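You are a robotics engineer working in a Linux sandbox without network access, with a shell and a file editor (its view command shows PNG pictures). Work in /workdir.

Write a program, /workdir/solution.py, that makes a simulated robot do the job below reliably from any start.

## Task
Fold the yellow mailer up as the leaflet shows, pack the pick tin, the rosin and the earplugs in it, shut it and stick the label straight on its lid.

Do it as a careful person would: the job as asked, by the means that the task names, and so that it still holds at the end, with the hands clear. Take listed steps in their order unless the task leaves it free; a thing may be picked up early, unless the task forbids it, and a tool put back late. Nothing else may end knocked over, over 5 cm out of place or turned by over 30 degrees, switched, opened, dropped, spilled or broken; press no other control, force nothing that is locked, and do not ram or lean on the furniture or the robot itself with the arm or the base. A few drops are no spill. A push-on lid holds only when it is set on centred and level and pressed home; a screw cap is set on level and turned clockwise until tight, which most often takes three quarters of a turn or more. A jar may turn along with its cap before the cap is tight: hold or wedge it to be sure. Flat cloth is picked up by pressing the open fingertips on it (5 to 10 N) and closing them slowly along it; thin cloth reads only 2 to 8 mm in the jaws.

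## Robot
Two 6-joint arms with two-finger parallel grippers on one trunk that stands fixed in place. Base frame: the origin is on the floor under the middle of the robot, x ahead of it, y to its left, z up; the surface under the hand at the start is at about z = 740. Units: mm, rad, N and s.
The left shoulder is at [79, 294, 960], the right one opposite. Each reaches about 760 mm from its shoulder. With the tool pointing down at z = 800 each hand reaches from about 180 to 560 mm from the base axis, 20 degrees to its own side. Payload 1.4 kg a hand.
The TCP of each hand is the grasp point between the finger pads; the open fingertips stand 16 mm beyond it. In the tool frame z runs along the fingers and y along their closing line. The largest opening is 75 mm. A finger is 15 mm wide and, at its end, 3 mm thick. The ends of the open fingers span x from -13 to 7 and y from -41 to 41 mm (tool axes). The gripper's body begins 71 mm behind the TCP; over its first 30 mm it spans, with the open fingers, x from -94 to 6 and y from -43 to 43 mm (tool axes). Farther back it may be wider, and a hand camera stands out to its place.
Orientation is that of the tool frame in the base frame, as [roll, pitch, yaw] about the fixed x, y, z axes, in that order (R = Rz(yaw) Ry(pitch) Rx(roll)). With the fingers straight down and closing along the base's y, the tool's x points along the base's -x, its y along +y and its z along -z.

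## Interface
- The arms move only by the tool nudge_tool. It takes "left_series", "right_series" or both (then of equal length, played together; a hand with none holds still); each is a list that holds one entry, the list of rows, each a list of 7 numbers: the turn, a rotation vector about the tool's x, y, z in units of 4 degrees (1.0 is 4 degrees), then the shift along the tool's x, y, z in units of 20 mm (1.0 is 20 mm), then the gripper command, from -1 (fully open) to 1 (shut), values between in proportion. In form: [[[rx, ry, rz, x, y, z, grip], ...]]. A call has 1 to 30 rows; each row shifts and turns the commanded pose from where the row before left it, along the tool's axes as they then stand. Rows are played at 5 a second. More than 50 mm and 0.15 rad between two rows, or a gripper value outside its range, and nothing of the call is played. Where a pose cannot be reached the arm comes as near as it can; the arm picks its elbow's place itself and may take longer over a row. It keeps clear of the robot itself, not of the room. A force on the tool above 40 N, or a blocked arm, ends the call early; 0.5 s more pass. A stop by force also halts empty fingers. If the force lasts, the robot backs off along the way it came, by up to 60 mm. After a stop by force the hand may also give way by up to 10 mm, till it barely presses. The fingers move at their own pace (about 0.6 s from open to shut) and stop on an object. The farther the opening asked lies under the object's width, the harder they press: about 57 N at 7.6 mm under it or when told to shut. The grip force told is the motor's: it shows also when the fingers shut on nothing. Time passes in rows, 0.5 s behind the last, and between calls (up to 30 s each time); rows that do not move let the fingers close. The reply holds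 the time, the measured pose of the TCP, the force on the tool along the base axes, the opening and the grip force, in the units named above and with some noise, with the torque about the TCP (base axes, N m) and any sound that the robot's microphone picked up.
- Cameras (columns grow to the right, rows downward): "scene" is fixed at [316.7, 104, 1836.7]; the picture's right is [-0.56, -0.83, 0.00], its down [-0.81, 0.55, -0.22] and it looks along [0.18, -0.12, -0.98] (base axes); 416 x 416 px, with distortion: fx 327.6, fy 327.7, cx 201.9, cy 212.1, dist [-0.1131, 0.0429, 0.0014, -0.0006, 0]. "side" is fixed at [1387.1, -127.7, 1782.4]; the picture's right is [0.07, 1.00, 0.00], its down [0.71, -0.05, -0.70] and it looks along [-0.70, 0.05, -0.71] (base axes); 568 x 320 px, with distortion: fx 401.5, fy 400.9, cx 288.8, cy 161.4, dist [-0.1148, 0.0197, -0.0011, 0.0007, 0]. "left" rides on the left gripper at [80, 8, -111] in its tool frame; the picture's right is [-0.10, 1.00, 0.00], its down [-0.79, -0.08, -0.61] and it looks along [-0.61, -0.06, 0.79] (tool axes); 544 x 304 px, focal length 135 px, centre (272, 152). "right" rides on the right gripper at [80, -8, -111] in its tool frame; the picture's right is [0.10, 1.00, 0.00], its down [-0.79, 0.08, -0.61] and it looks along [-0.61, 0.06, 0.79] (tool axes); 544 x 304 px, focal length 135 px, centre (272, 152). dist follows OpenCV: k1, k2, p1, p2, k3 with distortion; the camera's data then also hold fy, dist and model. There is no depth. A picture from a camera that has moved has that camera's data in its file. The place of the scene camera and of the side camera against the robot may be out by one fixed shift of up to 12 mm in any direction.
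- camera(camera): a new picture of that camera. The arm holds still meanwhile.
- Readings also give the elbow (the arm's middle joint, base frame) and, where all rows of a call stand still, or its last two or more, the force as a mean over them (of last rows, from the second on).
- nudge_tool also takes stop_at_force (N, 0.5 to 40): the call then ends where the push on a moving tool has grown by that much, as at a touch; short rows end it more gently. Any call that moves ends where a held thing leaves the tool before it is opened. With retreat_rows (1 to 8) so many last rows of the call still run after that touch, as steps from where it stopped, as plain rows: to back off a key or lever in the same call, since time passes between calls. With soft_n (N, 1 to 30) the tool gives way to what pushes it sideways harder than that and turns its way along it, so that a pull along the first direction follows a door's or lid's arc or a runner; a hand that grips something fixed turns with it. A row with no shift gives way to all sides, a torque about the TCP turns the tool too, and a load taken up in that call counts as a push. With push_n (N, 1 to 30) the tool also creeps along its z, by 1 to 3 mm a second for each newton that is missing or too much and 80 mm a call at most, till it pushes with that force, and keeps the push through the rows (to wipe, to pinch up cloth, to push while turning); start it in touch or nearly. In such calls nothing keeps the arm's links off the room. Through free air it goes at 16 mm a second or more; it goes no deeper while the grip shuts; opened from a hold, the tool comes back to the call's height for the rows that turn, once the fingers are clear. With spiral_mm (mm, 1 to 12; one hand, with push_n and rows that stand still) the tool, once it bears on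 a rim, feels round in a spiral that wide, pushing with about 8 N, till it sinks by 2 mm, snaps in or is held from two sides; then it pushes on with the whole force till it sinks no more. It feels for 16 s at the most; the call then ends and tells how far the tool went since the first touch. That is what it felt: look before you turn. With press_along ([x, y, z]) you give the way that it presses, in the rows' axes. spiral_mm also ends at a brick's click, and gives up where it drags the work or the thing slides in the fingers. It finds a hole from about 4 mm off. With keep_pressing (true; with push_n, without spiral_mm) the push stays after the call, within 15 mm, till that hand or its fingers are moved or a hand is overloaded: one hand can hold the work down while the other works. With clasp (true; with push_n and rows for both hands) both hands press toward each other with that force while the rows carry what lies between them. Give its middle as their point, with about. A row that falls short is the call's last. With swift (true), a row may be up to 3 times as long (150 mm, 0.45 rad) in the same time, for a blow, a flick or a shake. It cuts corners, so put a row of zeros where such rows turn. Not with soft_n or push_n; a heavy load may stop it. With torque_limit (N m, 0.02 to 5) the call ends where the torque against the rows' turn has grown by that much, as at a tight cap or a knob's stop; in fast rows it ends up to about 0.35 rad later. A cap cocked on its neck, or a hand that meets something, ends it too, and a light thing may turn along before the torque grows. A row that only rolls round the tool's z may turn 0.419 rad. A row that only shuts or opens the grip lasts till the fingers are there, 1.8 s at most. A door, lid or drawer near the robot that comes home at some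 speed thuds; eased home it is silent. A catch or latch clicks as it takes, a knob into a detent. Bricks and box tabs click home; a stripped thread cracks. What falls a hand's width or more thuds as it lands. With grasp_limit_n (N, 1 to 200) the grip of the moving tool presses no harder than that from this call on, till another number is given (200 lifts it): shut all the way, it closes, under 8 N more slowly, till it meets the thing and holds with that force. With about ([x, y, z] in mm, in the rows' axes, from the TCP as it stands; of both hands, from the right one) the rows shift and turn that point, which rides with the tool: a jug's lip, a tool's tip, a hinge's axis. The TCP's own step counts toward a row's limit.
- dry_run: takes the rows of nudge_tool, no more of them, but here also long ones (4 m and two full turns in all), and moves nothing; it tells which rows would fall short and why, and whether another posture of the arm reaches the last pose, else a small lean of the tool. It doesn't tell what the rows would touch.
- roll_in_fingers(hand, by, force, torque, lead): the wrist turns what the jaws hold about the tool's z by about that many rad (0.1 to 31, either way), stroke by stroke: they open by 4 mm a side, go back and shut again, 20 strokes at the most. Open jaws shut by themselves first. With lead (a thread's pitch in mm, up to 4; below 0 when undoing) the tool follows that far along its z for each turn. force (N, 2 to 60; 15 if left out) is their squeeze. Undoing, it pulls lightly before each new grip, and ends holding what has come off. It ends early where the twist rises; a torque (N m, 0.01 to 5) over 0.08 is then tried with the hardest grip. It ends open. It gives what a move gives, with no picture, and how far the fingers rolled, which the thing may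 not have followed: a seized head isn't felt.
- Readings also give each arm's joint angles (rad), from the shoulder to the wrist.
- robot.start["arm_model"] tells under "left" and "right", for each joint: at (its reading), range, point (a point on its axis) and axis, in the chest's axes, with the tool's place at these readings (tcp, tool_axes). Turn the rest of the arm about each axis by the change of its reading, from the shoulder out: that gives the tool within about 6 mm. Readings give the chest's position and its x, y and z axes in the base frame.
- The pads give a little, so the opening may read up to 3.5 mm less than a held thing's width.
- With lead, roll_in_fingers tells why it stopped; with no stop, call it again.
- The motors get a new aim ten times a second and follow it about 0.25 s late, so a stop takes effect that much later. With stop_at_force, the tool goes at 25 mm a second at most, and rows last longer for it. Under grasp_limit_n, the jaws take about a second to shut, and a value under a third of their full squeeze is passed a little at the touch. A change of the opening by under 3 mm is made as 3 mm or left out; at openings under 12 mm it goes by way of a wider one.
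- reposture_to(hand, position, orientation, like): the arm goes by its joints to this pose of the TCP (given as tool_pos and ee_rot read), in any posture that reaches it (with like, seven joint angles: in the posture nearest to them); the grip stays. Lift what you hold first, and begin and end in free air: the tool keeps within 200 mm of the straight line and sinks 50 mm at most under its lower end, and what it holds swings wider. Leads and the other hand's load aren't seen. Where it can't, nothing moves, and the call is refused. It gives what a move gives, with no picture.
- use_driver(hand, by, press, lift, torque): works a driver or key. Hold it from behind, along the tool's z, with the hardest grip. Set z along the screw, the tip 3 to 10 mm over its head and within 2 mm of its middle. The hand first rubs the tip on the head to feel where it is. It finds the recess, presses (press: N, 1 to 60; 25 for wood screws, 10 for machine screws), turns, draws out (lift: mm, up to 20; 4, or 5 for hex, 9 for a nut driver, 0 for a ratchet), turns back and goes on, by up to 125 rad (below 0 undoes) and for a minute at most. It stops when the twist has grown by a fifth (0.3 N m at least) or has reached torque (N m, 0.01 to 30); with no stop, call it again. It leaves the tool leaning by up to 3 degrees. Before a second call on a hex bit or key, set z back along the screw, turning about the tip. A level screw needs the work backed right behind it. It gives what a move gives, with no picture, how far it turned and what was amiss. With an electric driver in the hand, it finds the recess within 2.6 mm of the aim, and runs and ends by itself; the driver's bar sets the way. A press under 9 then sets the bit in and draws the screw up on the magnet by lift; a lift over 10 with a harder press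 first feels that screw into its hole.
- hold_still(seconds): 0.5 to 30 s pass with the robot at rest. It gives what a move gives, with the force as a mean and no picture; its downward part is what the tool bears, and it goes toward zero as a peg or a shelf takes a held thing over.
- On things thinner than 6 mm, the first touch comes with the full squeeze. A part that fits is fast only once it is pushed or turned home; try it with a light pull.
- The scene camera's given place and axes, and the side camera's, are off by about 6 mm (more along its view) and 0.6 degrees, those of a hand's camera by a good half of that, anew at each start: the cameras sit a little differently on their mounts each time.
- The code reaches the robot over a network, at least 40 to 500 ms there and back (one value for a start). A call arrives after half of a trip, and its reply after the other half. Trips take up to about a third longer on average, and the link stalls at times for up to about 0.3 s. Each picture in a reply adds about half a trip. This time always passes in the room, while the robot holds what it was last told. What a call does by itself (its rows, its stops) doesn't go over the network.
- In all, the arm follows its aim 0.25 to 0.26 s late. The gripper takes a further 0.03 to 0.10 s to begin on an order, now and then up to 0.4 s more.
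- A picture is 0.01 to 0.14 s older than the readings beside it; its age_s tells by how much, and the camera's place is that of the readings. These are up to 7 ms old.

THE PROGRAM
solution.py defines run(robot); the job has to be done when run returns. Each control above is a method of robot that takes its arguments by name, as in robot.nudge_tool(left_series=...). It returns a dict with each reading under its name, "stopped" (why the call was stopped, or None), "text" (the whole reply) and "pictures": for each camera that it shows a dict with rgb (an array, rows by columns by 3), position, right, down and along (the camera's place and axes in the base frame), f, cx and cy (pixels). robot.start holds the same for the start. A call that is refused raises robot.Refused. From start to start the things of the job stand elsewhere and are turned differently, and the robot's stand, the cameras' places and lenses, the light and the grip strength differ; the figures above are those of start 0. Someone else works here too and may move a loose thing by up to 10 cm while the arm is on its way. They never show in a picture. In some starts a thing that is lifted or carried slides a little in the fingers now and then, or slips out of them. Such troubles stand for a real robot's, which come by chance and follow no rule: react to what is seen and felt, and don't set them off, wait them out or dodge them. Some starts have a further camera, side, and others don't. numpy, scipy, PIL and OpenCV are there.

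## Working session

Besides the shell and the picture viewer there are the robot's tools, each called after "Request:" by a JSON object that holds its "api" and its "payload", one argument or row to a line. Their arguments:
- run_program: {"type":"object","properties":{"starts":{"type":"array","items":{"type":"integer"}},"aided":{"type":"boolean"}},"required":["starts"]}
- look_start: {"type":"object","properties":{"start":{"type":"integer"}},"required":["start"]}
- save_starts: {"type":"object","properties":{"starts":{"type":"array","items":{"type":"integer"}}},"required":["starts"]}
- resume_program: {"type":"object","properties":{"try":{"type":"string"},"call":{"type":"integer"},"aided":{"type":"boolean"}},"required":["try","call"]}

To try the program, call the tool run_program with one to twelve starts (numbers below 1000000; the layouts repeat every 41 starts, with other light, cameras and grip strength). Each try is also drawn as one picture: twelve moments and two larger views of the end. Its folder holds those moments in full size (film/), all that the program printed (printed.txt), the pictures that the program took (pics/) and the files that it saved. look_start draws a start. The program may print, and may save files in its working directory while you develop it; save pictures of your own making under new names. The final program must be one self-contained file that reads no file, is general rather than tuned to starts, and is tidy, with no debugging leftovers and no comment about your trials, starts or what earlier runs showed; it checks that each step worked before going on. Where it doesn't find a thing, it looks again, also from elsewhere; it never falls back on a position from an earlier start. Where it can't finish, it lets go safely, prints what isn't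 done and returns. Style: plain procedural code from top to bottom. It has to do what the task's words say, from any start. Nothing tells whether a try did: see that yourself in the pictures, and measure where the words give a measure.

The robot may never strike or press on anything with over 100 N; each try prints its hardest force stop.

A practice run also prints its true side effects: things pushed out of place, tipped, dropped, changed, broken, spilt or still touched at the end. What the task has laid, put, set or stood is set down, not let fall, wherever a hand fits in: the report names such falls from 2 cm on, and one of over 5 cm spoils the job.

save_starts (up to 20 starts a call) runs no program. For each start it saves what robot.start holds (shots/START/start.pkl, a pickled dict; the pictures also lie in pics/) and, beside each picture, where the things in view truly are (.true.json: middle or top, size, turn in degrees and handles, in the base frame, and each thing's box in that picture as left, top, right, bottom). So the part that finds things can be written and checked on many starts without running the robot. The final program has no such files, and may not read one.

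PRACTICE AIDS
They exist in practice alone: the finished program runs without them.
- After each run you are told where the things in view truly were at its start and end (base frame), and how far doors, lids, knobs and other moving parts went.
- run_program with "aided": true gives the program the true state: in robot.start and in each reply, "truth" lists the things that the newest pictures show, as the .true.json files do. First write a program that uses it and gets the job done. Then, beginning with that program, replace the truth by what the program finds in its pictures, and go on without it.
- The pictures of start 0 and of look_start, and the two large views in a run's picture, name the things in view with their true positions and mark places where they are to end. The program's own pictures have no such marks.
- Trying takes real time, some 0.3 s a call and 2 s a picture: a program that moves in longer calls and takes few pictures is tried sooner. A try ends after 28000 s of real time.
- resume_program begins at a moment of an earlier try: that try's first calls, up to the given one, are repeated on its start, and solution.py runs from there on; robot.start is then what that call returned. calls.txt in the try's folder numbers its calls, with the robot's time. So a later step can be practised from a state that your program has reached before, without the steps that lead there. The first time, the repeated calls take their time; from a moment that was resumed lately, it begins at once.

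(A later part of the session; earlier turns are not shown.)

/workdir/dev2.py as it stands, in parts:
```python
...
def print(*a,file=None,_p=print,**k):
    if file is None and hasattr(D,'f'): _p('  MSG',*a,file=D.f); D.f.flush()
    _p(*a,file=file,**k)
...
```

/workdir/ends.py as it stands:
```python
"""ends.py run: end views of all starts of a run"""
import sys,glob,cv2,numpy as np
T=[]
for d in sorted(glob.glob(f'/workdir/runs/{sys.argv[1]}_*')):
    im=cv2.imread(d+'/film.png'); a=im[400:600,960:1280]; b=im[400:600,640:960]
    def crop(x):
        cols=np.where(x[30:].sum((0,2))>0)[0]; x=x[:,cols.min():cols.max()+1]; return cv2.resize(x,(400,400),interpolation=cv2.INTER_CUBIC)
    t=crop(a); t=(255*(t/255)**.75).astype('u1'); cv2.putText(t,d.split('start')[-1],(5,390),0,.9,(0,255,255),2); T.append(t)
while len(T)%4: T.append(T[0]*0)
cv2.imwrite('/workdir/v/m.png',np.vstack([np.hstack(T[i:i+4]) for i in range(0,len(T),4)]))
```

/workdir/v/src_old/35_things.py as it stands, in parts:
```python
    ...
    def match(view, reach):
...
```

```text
truly, at the start (base frame, mm): yellow mailer middle [319.0, -11.0, 741.0], turned -40.0 degrees; pick tin middle [232.0, 358.0, 748.0], turned -104.0 degrees; yellow mailer inside top [322.0, -8.0, 743.0], turned -40.0 degrees; rosin middle [437.0, 302.0, 748.0], turned -132.0 degrees; earplugs middle [315.0, 333.0, 748.0], turned -89.0 degrees; label middle [312.0, -380.0, 815.0], turned -94.0 degrees; yellow mailer left lid wing middle [351.0, 211.0, 741.0], turned to 0.0 degrees (shut 90.0, open 0.0); yellow mailer front wall middle [257.0, -84.0, 741.0], turned to 0.0 degrees (shut 90.0, open 0.0); yellow mailer left front ear middle [162.0, -2.0, 741.0], turned to -0.0 degrees (shut 90.0, open 0.0); yellow mailer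 left outer wall middle [212.0, 80.0, 741.0], turned to -0.0 degrees (shut 90.0, open 0.0); yellow mailer tuck flap middle [501.0, 203.0, 741.0], turned to -0.0 degrees (shut 90.0, open 0.0); yellow mailer left back ear middle [284.0, 143.0, 741.0], turned to 0.0 degrees (shut 90.0, open 0.0); yellow mailer back wall middle [382.0, 62.0, 741.0], turned to -0.0 degrees (shut 90.0, open 0.0); yellow mailer right front ear middle [355.0, -165.0, 741.0], turned to -0.0 degrees (shut 90.0, open 0.0); yellow mailer lid middle [443.0, 134.0, 741.0], turned to -0.0 degrees (shut 90.0, open 0.0); yellow mailer right outer wall middle [427.0, -102.0, 741.0], turned to -0.0 degrees (shut 90.0, open 0.0)
truly, at the end (base frame, mm): yellow mailer middle [374.0, -27.0, 741.0], turned -64.0 degrees; pick tin middle [395.0, -52.0, 751.0], turned 25.0 degrees; yellow mailer inside top [377.0, -26.0, 743.0], turned -64.0 degrees; rosin middle [366.0, 5.0, 751.0], turned -154.0 degrees; earplugs middle [387.0, -44.0, 768.0], turned -158.0 degrees; label middle [383.0, -47.0, 815.0], turned -65.0 degrees; yellow mailer left wall top middle [330.0, 63.0, 816.0], turned to 86.5 degrees (shut 90.0, open 0.0); yellow mailer right wall top middle [417.0, -118.0, 816.0], turned to 80.3 degrees (shut 90.0, open 0.0); yellow mailer right front ear middle [387.0, -132.0, 777.0], turned to 89.5 degrees (shut 90.0, open 0.0); yellow mailer left back ear middle [359.0, 77.0, 777.0], turned to 89.5 degrees (shut 90.0, open 0.0); yellow mailer left outer wall middle [329.0, 66.0, 779.0], turned to 89.6 degrees (shut 90.0, open 0.0); yellow mailer left lid wing middle [336.0, 57.0, 786.0], turned to 89.2 degrees (shut 90.0, open 0.0); yellow mailer right outer wall middle [418.0, -121.0, 779.0], turned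 to 89.7 degrees (shut 90.0, open 0.0); yellow mailer left inner wall middle [332.0, 60.0, 779.0], turned to 92.9 degrees (shut 90.0, open 0.0); yellow mailer right lid wing middle [415.0, -109.0, 786.0], turned to 90.6 degrees (shut 90.0, open 0.0); yellow mailer right inner wall middle [415.0, -114.0, 780.0], turned to 99.0 degrees (shut 90.0, open 0.0)
truly, parts that move: yellow mailer left lid wing turns from 90 (shut) to 0 (open) degrees: 0 at the start, -31.8 to 149.1 on the way, 89.2 at the end; yellow mailer front wall turns from 90 (shut) to 0 (open) degrees: 0 at the start, 0 to 142.6 on the way, 89.4 at the end; yellow mailer left front ear turns from 90 (shut) to 0 (open) degrees: -0 at the start, -1.2 to 149.7 on the way, 89.5 at the end; yellow mailer left outer wall turns from 90 (shut) to 0 (open) degrees: -0 at the start, -0 to 90.9 on the way, 89.6 at the end; yellow mailer tuck flap turns from 90 (shut) to 0 (open) degrees: -0 at the start, -2.1 to 113 on the way, 88.2 at the end; yellow mailer left back ear turns from 90 (shut) to 0 (open) degrees: 0 at the start, -14.8 to 141.9 on the way, 89.5 at the end; yellow mailer back wall turns from 90 (shut) to 0 (open) degrees: -0 at the start, -0.3 to 141.5 on the way, 90.8 at the end; yellow mailer right front ear turns from 90 (shut) to 0 (open) degrees: -0 at the start, -23.9 to 150.6 on the way, 89.5 at the end

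start 205: the program ran to its end; ended at 1482 s after 695 calls; force stops 0; side effects: none; picture: runs/115_start205/film.png
truly, at the start (base frame, mm): yellow mailer middle [432.0, -45.0, 741.0], turned -74.0 degrees; pick tin middle [311.0, 261.0, 748.0], turned -69.0 degrees; yellow mailer inside top [436.0, -44.0, 743.0], turned -74.0 degrees; rosin middle [543.0, 288.0, 748.0], turned -124.0 degrees; earplugs middle [421.0, 304.0, 748.0], turned -96.0 degrees; label middle [408.0, -421.0, 815.0], turned -97.0 degrees; yellow mailer front wall middle [340.0, -71.0, 741.0], turned to 0.0 degrees (shut 90.0, open 0.0); yellow mailer left inner wall middle [373.0, 167.0, 741.0], turned to 0.0 degrees (shut 90.0, open 0.0); yellow mailer left wall top middle [383.0, 129.0, 741.0], turned to 0.0 degrees (shut 90.0, open 0.0); yellow mailer right front ear middle [375.0, -193.0, 741.0], turned to -0.0 degrees (shut 90.0, open 0.0); yellow mailer left outer wall middle [394.0, 90.0, 741.0], turned to -0.0 degrees (shut 90.0, open 0.0); yellow mailer left front ear middle [307.0, 51.0, 741.0], turned to -0.0 degrees (shut 90.0, open 0.0); yellow mailer left back ear middle [489.0, 102.0, 741.0], turned to 0.0 degrees (shut 90.0, open 0.0); yellow mailer right outer wall middle [470.0, -181.0, 741.0], turned to -0.0 degrees (shut 90.0, open 0.0); yellow mailer right wall top middle [481.0, -220.0, 741.0], turned to 0.0 degrees (shut 90.0, open 0.0); yellow mailer back wall middle [525.0, -20.0, 741.0], turned to -0.0 degrees (shut 90.0, open 0.0)
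truly, at the end (base frame, mm): yellow mailer middle [377.0, -28.0, 741.0], turned -68.0 degrees; pick tin middle [396.0, -51.0, 751.0], turned 20.0 degrees; yellow mailer inside top [381.0, -27.0, 743.0], turned -68.0 degrees; earplugs middle [388.0, -45.0, 768.0], turned -159.0 degrees; label middle [387.0, -48.0, 815.0], turned -68.0 degrees; yellow mailer right wall top middle [415.0, -121.0, 815.0], turned to 93.5 degrees (shut 90.0, open 0.0); yellow mailer left wall top middle [339.0, 65.0, 816.0], turned to 79.1 degrees (shut 90.0, open 0.0); yellow mailer right front ear middle [385.0, -133.0, 777.0], turned to 89.5 degrees (shut 90.0, open 0.0); yellow mailer left back ear middle [369.0, 77.0, 777.0], turned to 89.5 degrees (shut 90.0, open 0.0); yellow mailer right outer wall middle [416.0, -124.0, 779.0], turned to 89.7 degrees (shut 90.0, open 0.0); yellow mailer left outer wall middle [338.0, 68.0, 779.0], turned to 89.7 degrees (shut 90.0, open 0.0); yellow mailer right lid wing middle [414.0, -113.0, 786.0], turned to 89.2 degrees (shut 90.0, open 0.0); yellow mailer left lid wing middle [344.0, 58.0, 786.0], turned to 89.2 degrees (shut 90.0, open 0.0); yellow mailer right inner wall middle [414.0, -117.0, 779.0], turned to 86.0 degrees (shut 90.0, open 0.0); yellow mailer left inner wall middle [341.0, 61.0, 780.0], turned to 100.3 degrees (shut 90.0, open 0.0); yellow mailer right back ear middle [445.0, -109.0, 777.0], turned to 89.5 degrees (shut 90.0, open 0.0)
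truly, parts that move: yellow mailer front wall turns from 90 (shut) to 0 (open) degrees: 0 at the start, 0 to 142.6 on the way, 89.4 at the end; yellow mailer left inner wall turns from 90 (shut) to 0 (open) degrees: 0 at the start, 0 to 133.7 on the way, 100.3 at the end; yellow mailer left wall top turns from 90 (shut) to 0 (open) degrees: 0 at the start, -2.7 to 80.2 on the way, 79.1 at the end; yellow mailer right front ear turns from 90 (shut) to 0 (open) degrees: -0 at the start, -23.6 to 144.7 on the way, 89.5 at the end; yellow mailer left outer wall turns from 90 (shut) to 0 (open) degrees: -0 at the start, -0 to 90.6 on the way, 89.7 at the end; yellow mailer left front ear turns from 90 (shut) to 0 (open) degrees: -0 at the start, -1.2 to 144.6 on the way, 89.5 at the end; yellow mailer left back ear turns from 90 (shut) to 0 (open) degrees: 0 at the start, -12.9 to 142.9 on the way, 89.5 at the end; yellow mailer right outer wall turns from 90 (shut) to 0 (open) degrees: -0 at the start, -0 to 90.4 on the way, 89.7 at the end

start 206: the program ran to its end; ended at 1796 s after 878 calls; force stops 1, the hardest at 40 N; side effects: none; picture: runs/115_start206/film.png
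truly, at the start (base frame, mm): yellow mailer middle [391.0, -91.0, 741.0], turned -117.0 degrees; pick tin middle [278.0, 279.0, 748.0], turned -72.0 degrees; yellow mailer inside top [394.0, -92.0, 743.0], turned -117.0 degrees; rosin middle [478.0, 334.0, 748.0], turned 64.0 degrees; earplugs middle [366.0, 343.0, 748.0], turned -103.0 degrees; label middle [369.0, -373.0, 815.0], turned -102.0 degrees; label feeder middle [406.0, -381.0, 777.0], turned -102.0 degrees; yellow mailer right inner wall middle [289.0, -286.0, 741.0], turned to 0.0 degrees (shut 90.0, open 0.0); yellow mailer right wall top middle [307.0, -251.0, 741.0], turned to 0.0 degrees (shut 90.0, open 0.0); yellow mailer left front ear middle [365.0, 65.0, 741.0], turned to -0.0 degrees (shut 90.0, open 0.0); yellow mailer right outer wall middle [326.0, -215.0, 741.0], turned to -0.0 degrees (shut 90.0, open 0.0); yellow mailer left inner wall middle [492.0, 105.0, 741.0], turned to 0.0 degrees (shut 90.0, open 0.0); yellow mailer right back ear middle [416.0, -246.0, 741.0], turned to 0.0 degrees (shut 90.0, open 0.0); yellow mailer left wall top middle [474.0, 70.0, 741.0], turned to 0.0 degrees (shut 90.0, open 0.0); yellow mailer left outer wall middle [455.0, 34.0, 741.0], turned to -0.0 degrees (shut 90.0, open 0.0); yellow mailer right lid wing middle [504.0, -284.0, 741.0], turned to 0.0 degrees (shut 90.0, open 0.0)
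truly, at the end (base frame, mm): yellow mailer middle [370.0, -30.0, 741.0], turned -71.0 degrees; pick tin middle [386.0, -58.0, 751.0], turned 17.0 degrees; yellow mailer inside top [373.0, -29.0, 743.0], turned -71.0 degrees; rosin middle [366.0, 5.0, 751.0], turned 18.0 degrees; earplugs middle [385.0, -51.0, 768.0], turned -164.0 degrees; label middle [377.0, -51.0, 815.0], turned -72.0 degrees; yellow mailer right wall top middle [402.0, -125.0, 816.0], turned to 84.4 degrees (shut 90.0, open 0.0); yellow mailer left wall top middle [338.0, 65.0, 816.0], turned to 76.8 degrees (shut 90.0, open 0.0); yellow mailer left back ear middle [368.0, 75.0, 777.0], turned to 89.6 degrees (shut 90.0, open 0.0); yellow mailer right outer wall middle [403.0, -128.0, 779.0], turned to 89.7 degrees (shut 90.0, open 0.0); yellow mailer right lid wing middle [401.0, -116.0, 786.0], turned to 90.4 degrees (shut 90.0, open 0.0); yellow mailer right inner wall middle [400.0, -121.0, 780.0], turned to 95.0 degrees (shut 90.0, open 0.0); yellow mailer left outer wall middle [337.0, 68.0, 779.0], turned to 89.8 degrees (shut 90.0, open 0.0); yellow mailer left lid wing middle [342.0, 58.0, 786.0], turned to 90.6 degrees (shut 90.0, open 0.0); yellow mailer left inner wall middle [339.0, 61.0, 781.0], turned to 102.5 degrees (shut 90.0, open 0.0); label feeder middle [406.0, -381.0, 777.0], turned -102.0 degrees
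truly, parts that move: yellow mailer right inner wall turns from 90 (shut) to 0 (open) degrees: 0 at the start, 0 to 137.4 on the way, 95 at the end; yellow mailer right wall top turns from 90 (shut) to 0 (open) degrees: 0 at the start, -2.8 to 85.4 on the way, 84.4 at the end; yellow mailer left front ear turns from 90 (shut) to 0 (open) degrees: -0 at the start, -1.2 to 149.3 on the way, 89.5 at the end; yellow mailer right outer wall turns from 90 (shut) to 0 (open) degrees: -0 at the start, -0 to 90.4 on the way, 89.7 at the end; yellow mailer left inner wall turns from 90 (shut) to 0 (open) degrees: 0 at the start, 0 to 133.1 on the way, 102.5 at the end; yellow mailer right back ear turns from 90 (shut) to 0 (open) degrees: 0 at the start, -1.1 to 146.8 on the way, 89.5 at the end; yellow mailer left wall top turns from 90 (shut) to 0 (open) degrees: 0 at the start, -2.7 to 79.4 on the way, 76.8 at the end; yellow mailer left outer wall turns from 90 (shut) to 0 (open) degrees: -0 at the start, -0.1 to 91 on the way, 89.8 at the end
packing the rosin: the fingers do not hold the rosin
packing the earplugs: the fingers do not hold the earplugs

start 208: the program ran to its end; ended at 1739 s after 801 calls; force stops 0; side effects: none; picture: runs/115_start208/film.png
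truly, at the start (base frame, mm): yellow mailer middle [464.0, -165.0, 741.0], turned -112.0 degrees; pick tin middle [383.0, 191.0, 748.0], turned -86.0 degrees; yellow mailer inside top [468.0, -167.0, 743.0], turned -112.0 degrees; rosin middle [593.0, 224.0, 748.0], turned 21.0 degrees; earplugs middle [485.0, 150.0, 748.0], turned -80.0 degrees; label middle [455.0, -516.0, 815.0], turned -103.0 degrees; yellow mailer right front ear middle [329.0, -247.0, 741.0], turned to -0.0 degrees (shut 90.0, open 0.0); yellow mailer front wall middle [375.0, -129.0, 741.0], turned to 0.0 degrees (shut 90.0, open 0.0); yellow mailer right outer wall middle [412.0, -296.0, 741.0], turned to -0.0 degrees (shut 90.0, open 0.0); yellow mailer right wall top middle [397.0, -333.0, 741.0], turned to 0.0 degrees (shut 90.0, open 0.0); yellow mailer right inner wall middle [382.0, -370.0, 741.0], turned to 0.0 degrees (shut 90.0, open 0.0); yellow mailer right back ear middle [505.0, -318.0, 741.0], turned to 0.0 degrees (shut 90.0, open 0.0); yellow mailer left front ear middle [423.0, -13.0, 741.0], turned to -0.0 degrees (shut 90.0, open 0.0); yellow mailer back wall middle [553.0, -201.0, 741.0], turned to -0.0 degrees (shut 90.0, open 0.0); yellow mailer left outer wall middle [517.0, -35.0, 741.0], turned to -0.0 degrees (shut 90.0, open 0.0); yellow mailer right lid wing middle [596.0, -347.0, 741.0], turned to 0.0 degrees (shut 90.0, open 0.0)
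truly, at the end (base frame, mm): yellow mailer middle [382.0, -26.0, 741.0], turned -70.0 degrees; pick tin middle [398.0, -50.0, 751.0], turned 20.0 degrees; yellow mailer inside top [386.0, -24.0, 743.0], turned -70.0 degrees; rosin middle [378.0, 8.0, 751.0], turned 20.0 degrees; earplugs middle [401.0, -39.0, 768.0], turned 20.0 degrees; label middle [390.0, -47.0, 815.0], turned -70.0 degrees; yellow mailer left wall top middle [347.0, 68.0, 816.0], turned to 84.5 degrees (shut 90.0, open 0.0); yellow mailer right wall top middle [417.0, -120.0, 815.0], turned to 93.7 degrees (shut 90.0, open 0.0); yellow mailer right front ear middle [386.0, -131.0, 777.0], turned to 89.5 degrees (shut 90.0, open 0.0); yellow mailer left back ear middle [377.0, 79.0, 777.0], turned to 89.5 degrees (shut 90.0, open 0.0); yellow mailer left outer wall middle [346.0, 71.0, 779.0], turned to 89.7 degrees (shut 90.0, open 0.0); yellow mailer right outer wall middle [418.0, -123.0, 779.0], turned to 89.7 degrees (shut 90.0, open 0.0); yellow mailer left lid wing middle [352.0, 61.0, 786.0], turned to 90.1 degrees (shut 90.0, open 0.0); yellow mailer right lid wing middle [416.0, -112.0, 786.0], turned to 89.2 degrees (shut 90.0, open 0.0); yellow mailer left inner wall middle [349.0, 65.0, 780.0], turned to 95.0 degrees (shut 90.0, open 0.0); yellow mailer right inner wall middle [416.0, -116.0, 779.0], turned to 85.8 degrees (shut 90.0, open 0.0)
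truly, parts that move: yellow mailer right front ear turns from 90 (shut) to 0 (open) degrees: -0 at the start, -23.4 to 147 on the way, 89.5 at the end; yellow mailer front wall turns from 90 (shut) to 0 (open) degrees: 0 at the start, 0 to 141.8 on the way, 89.4 at the end; yellow mailer right outer wall turns from 90 (shut) to 0 (open) degrees: -0 at the start, -0 to 90.4 on the way, 89.7 at the end; yellow mailer right wall top turns from 90 (shut) to 0 (open) degrees: 0 at the start, -0.1 to 94.3 on the way, 93.7 at the end; yellow mailer right inner wall turns from 90 (shut) to 0 (open) degrees: 0 at the start, -0.1 to 134 on the way, 85.8 at the end; yellow mailer right back ear turns from 90 (shut) to 0 (open) degrees: 0 at the start, -1.1 to 142.4 on the way, 89.5 at the end; yellow mailer left front ear turns from 90 (shut) to 0 (open) degrees: -0 at the start, -1.2 to 148.8 on the way, 89.5 at the end; yellow mailer back wall turns from 90 (shut) to 0 (open) degrees: -0 at the start, -0.2 to 142.3 on the way, 90.9 at the end
packing the rosin: the fingers do not hold the rosin
```

```bash
cd /workdir; cmp solution.py v/final_113.py && echo same; python ends.py 115; cp v/m.png v/m115.png; grep -n -B22 -A12 "do not hold" src/50_pack.py | head -120; for s in 195 205; do ls runs/115_start$s/pics | grep left | tail -14 | tr '\n' ' '; echo; done; head -5 runs/115_start206/calls.txt | cut -c1-250; grep -il "thud\|left the tool\|slip" runs/11[345]_*/calls.txt
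```

```text
same
79-    for _ in range(4):
80-        travel('left', raised(item_grip(name, box), 55), min(OPEN, width + 24), rest=1)
81-        settle('left')
82-        before, (box, exact) = box, find_item(snap('left'), name, box.middle * (1, 1, 0) + TABLE * UP, 40)
83-        box = S.things[name] = box if exact else seek_item(name)
84-        if np.linalg.norm(box.middle - before.middle) < 6:
85-            break
86-    grip = item_grip(name, box)
87-    move('left', raised(grip, 25), grip, step=8, rest=1)
88-    settle('left')
89-    set_jaws('left', SHUT, rest=6, grasp_limit_n=14)
90-    del S.things[name]
91-    S.arm['left'].source = grip
92-    move('left', raised(grip, 30), step=8, rest=1)
93-    S.arm['left'].load = [(*(HELD + rot_y(28) @ (x, y * width / 4, 2)), 14)
94-                          for x in (-36, -12, 12, 36) for y in (-1, 1)]
95-
96-
97-def check_held(name):
98-    if abs(opening('left') - ITEMS[name][1] + 1) > 4.5:
99-        S.arm['left'].load = []
100-        S.fallen.add(name)
101:        raise Mishap(f'the fingers do not hold the {name}')
102-
103-
104-def carry(over):
105-    """Take the item to this place over the box: level and low as far as the side wall, where the arm can do that."""
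106-    start, beside = where('left', HELD), over._replace(point=spot(-25, 175, 42))
107-    twist = to_vector(over.rot @ start.rot.T)
108-    ways = [Way(start.point + share * (beside.point - start.point),
109-                from_vector(min(1, 1.6 * share) * twist) @ start.rot, tip=HELD) for share in np.linspace(0.1, 1, 10)]
110-    ways += [raised(beside, 62), over._replace(point=over.point + along(-25, 30)), over]
111-    postures = [*itertools.accumulate(ways, lambda q, way: q if q is None else joints_for('left', way, q, 10),
112-                                      initial=S.arm['left'].goal)]
113-    if all(q is not None for q in postures) and room('left', postures, ITEMS).min() > 0:
654_left.json 654_left.png 677_left.json 677_left.png 692_left.json 692_left.png 716_left.json 716_left.png 733_left.json 733_left.png 764_left.json 764_left.png 784_left.json 784_left.png 
630_left.json 630_left.png 652_left.json 652_left.png 670_left.json 670_left.png 692_left.json 692_left.png 709_left.json 709_left.png 738_left.json 738_left.png 757_left.json 757_left.png 
1 2.3 s nudge_tool
2 4.2 s nudge_tool
3 4.4 s camera
4 7.6 s nudge_tool
5 7.8 s camera
```

View /workdir/v/m115.png

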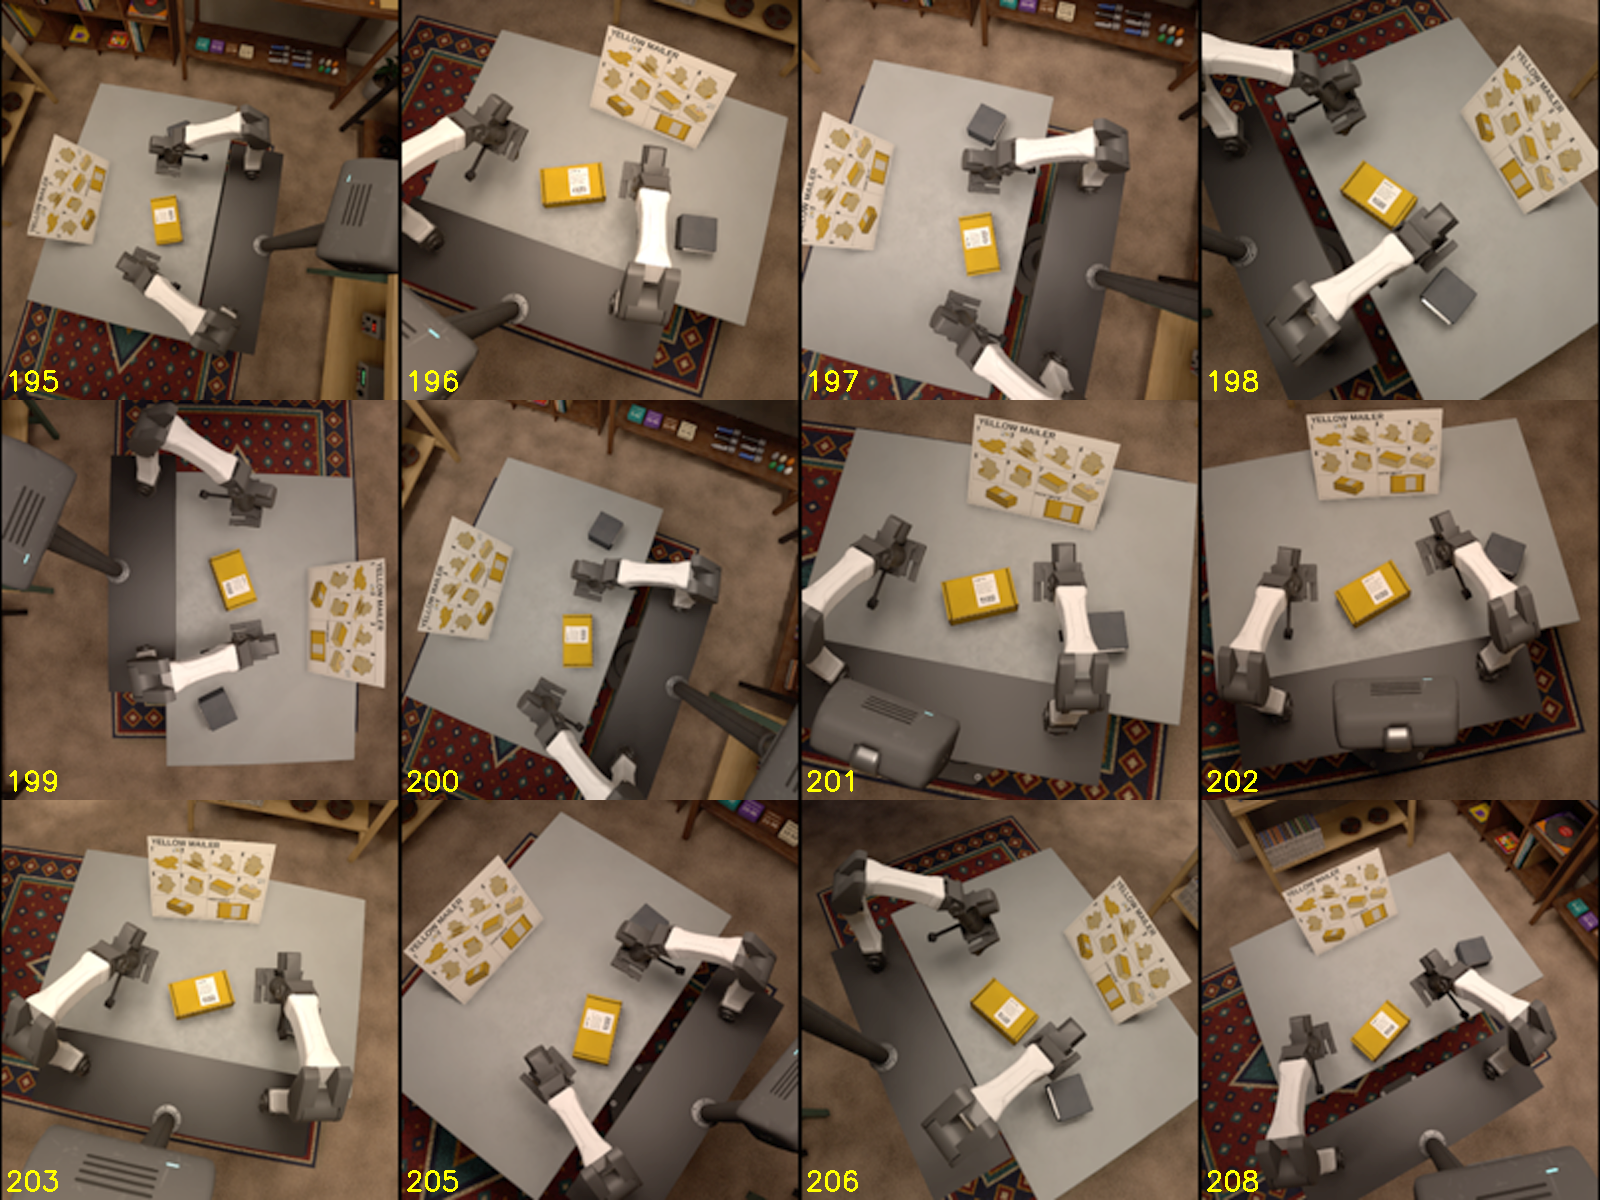

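```bash
cd /workdir; python - <<'E'
import cv2,numpy as np,glob,os
def pics(s): return sorted(glob.glob(f'runs/115_start{s}/pics/*_left.png'),key=lambda p:int(os.path.basename(p).split('_')[0]))
def tile(p,s):
    im=cv2.imread(p); im=(255*(im/255)**.7).astype('u1')[:200,50:450]; cv2.putText(im:=im.copy(),f'{s} {os.path.basename(p)[:3]}',(5,18),0,.6,(0,255,255),2); return im
T=[tile(pics(s)[i],s) for s in (195,205) for i in (-9,-8)]
T+=[tile(p,206) for p in pics(206)[-23:-7]]+[tile(p,208) for p in pics(208)[-19:-7]]
cv2.imwrite('v/m.png',np.vstack([np.hstack(T[i:i+4]) for i in range(0,len(T),4)]))
E
```

```text
(no output)
```

View /workdir/v/m.png

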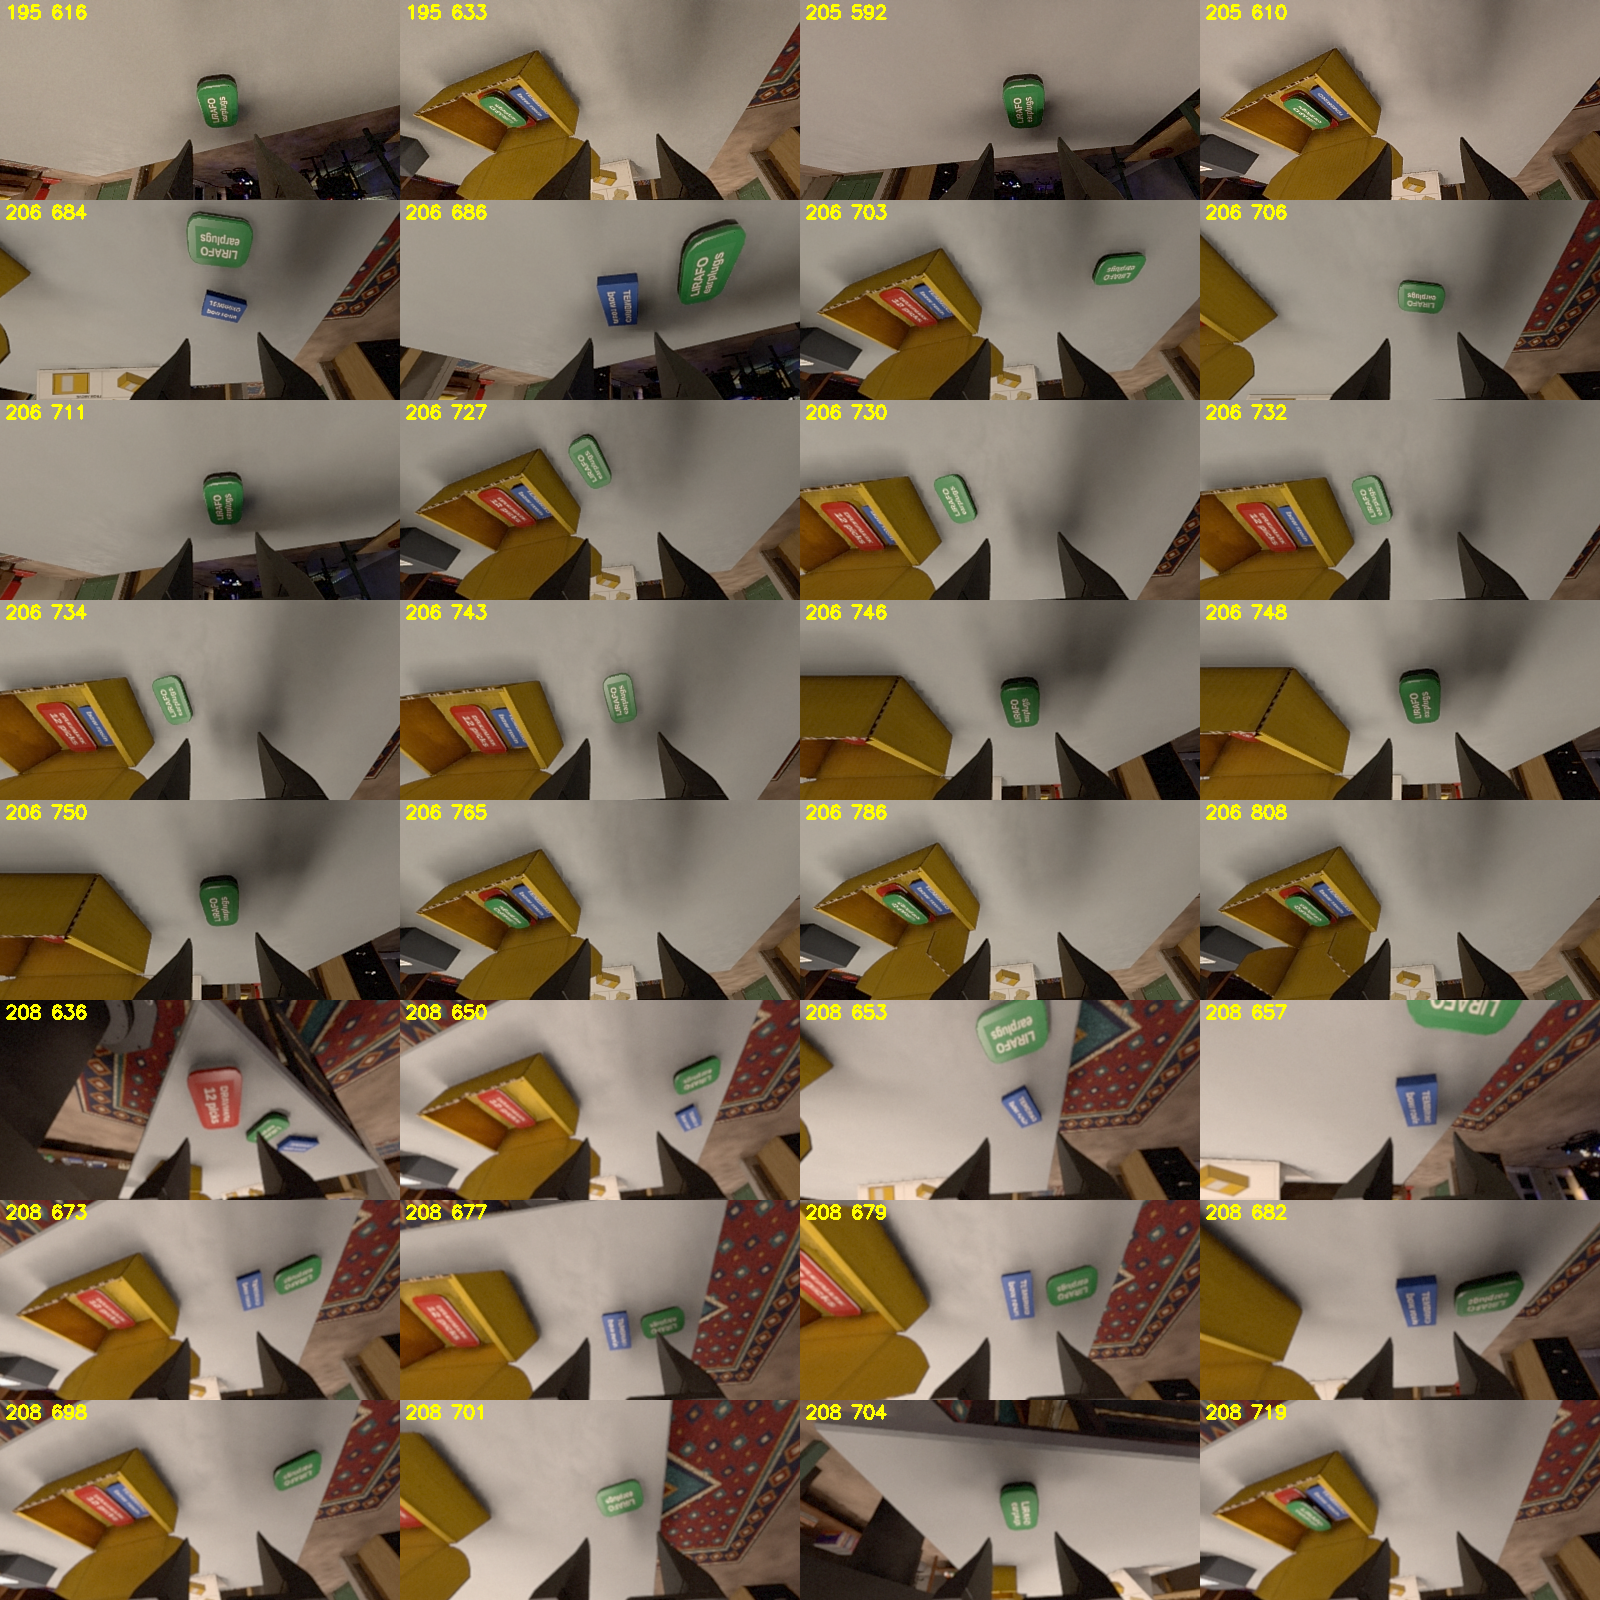

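```bash
cd /workdir; python - <<'E'
import glob,re,collections
by=collections.defaultdict(list)
for d in glob.glob('runs/*_start*'):
    r,s=re.match(r'runs/(\d+)_start(\d+)',d).groups(); by[int(s)].append(int(r))
last=[s for s,r in by.items() if max(r)>=113]
print(len(last),'tried before:',{s:by[s] for s in last if len(by[s])>1})
E
ls runs/115_start208; cat runs/11[345]_*/printed.txt | cut -c1-90; cmp solution.py final.py && echo "solution = final"
```

```text
36 tried before: {}
calls.txt
film
film.png
pics
printed.txt
solution.py
folding in the right front ear: stopped in row 4 (right hand): the force on the tool passe
packing the earplugs: the fingers do not hold the earplugs
packing the pick tin: the fingers do not hold the pick tin
moving the mailer: stopped in row 7 (right hand): the force on the tool passed its limit a
raising the front wall: the ear stayed flat
packing the rosin: the fingers do not hold the rosin
packing the earplugs: the fingers do not hold the earplugs
packing the rosin: the fingers do not hold the rosin
solution = final
```

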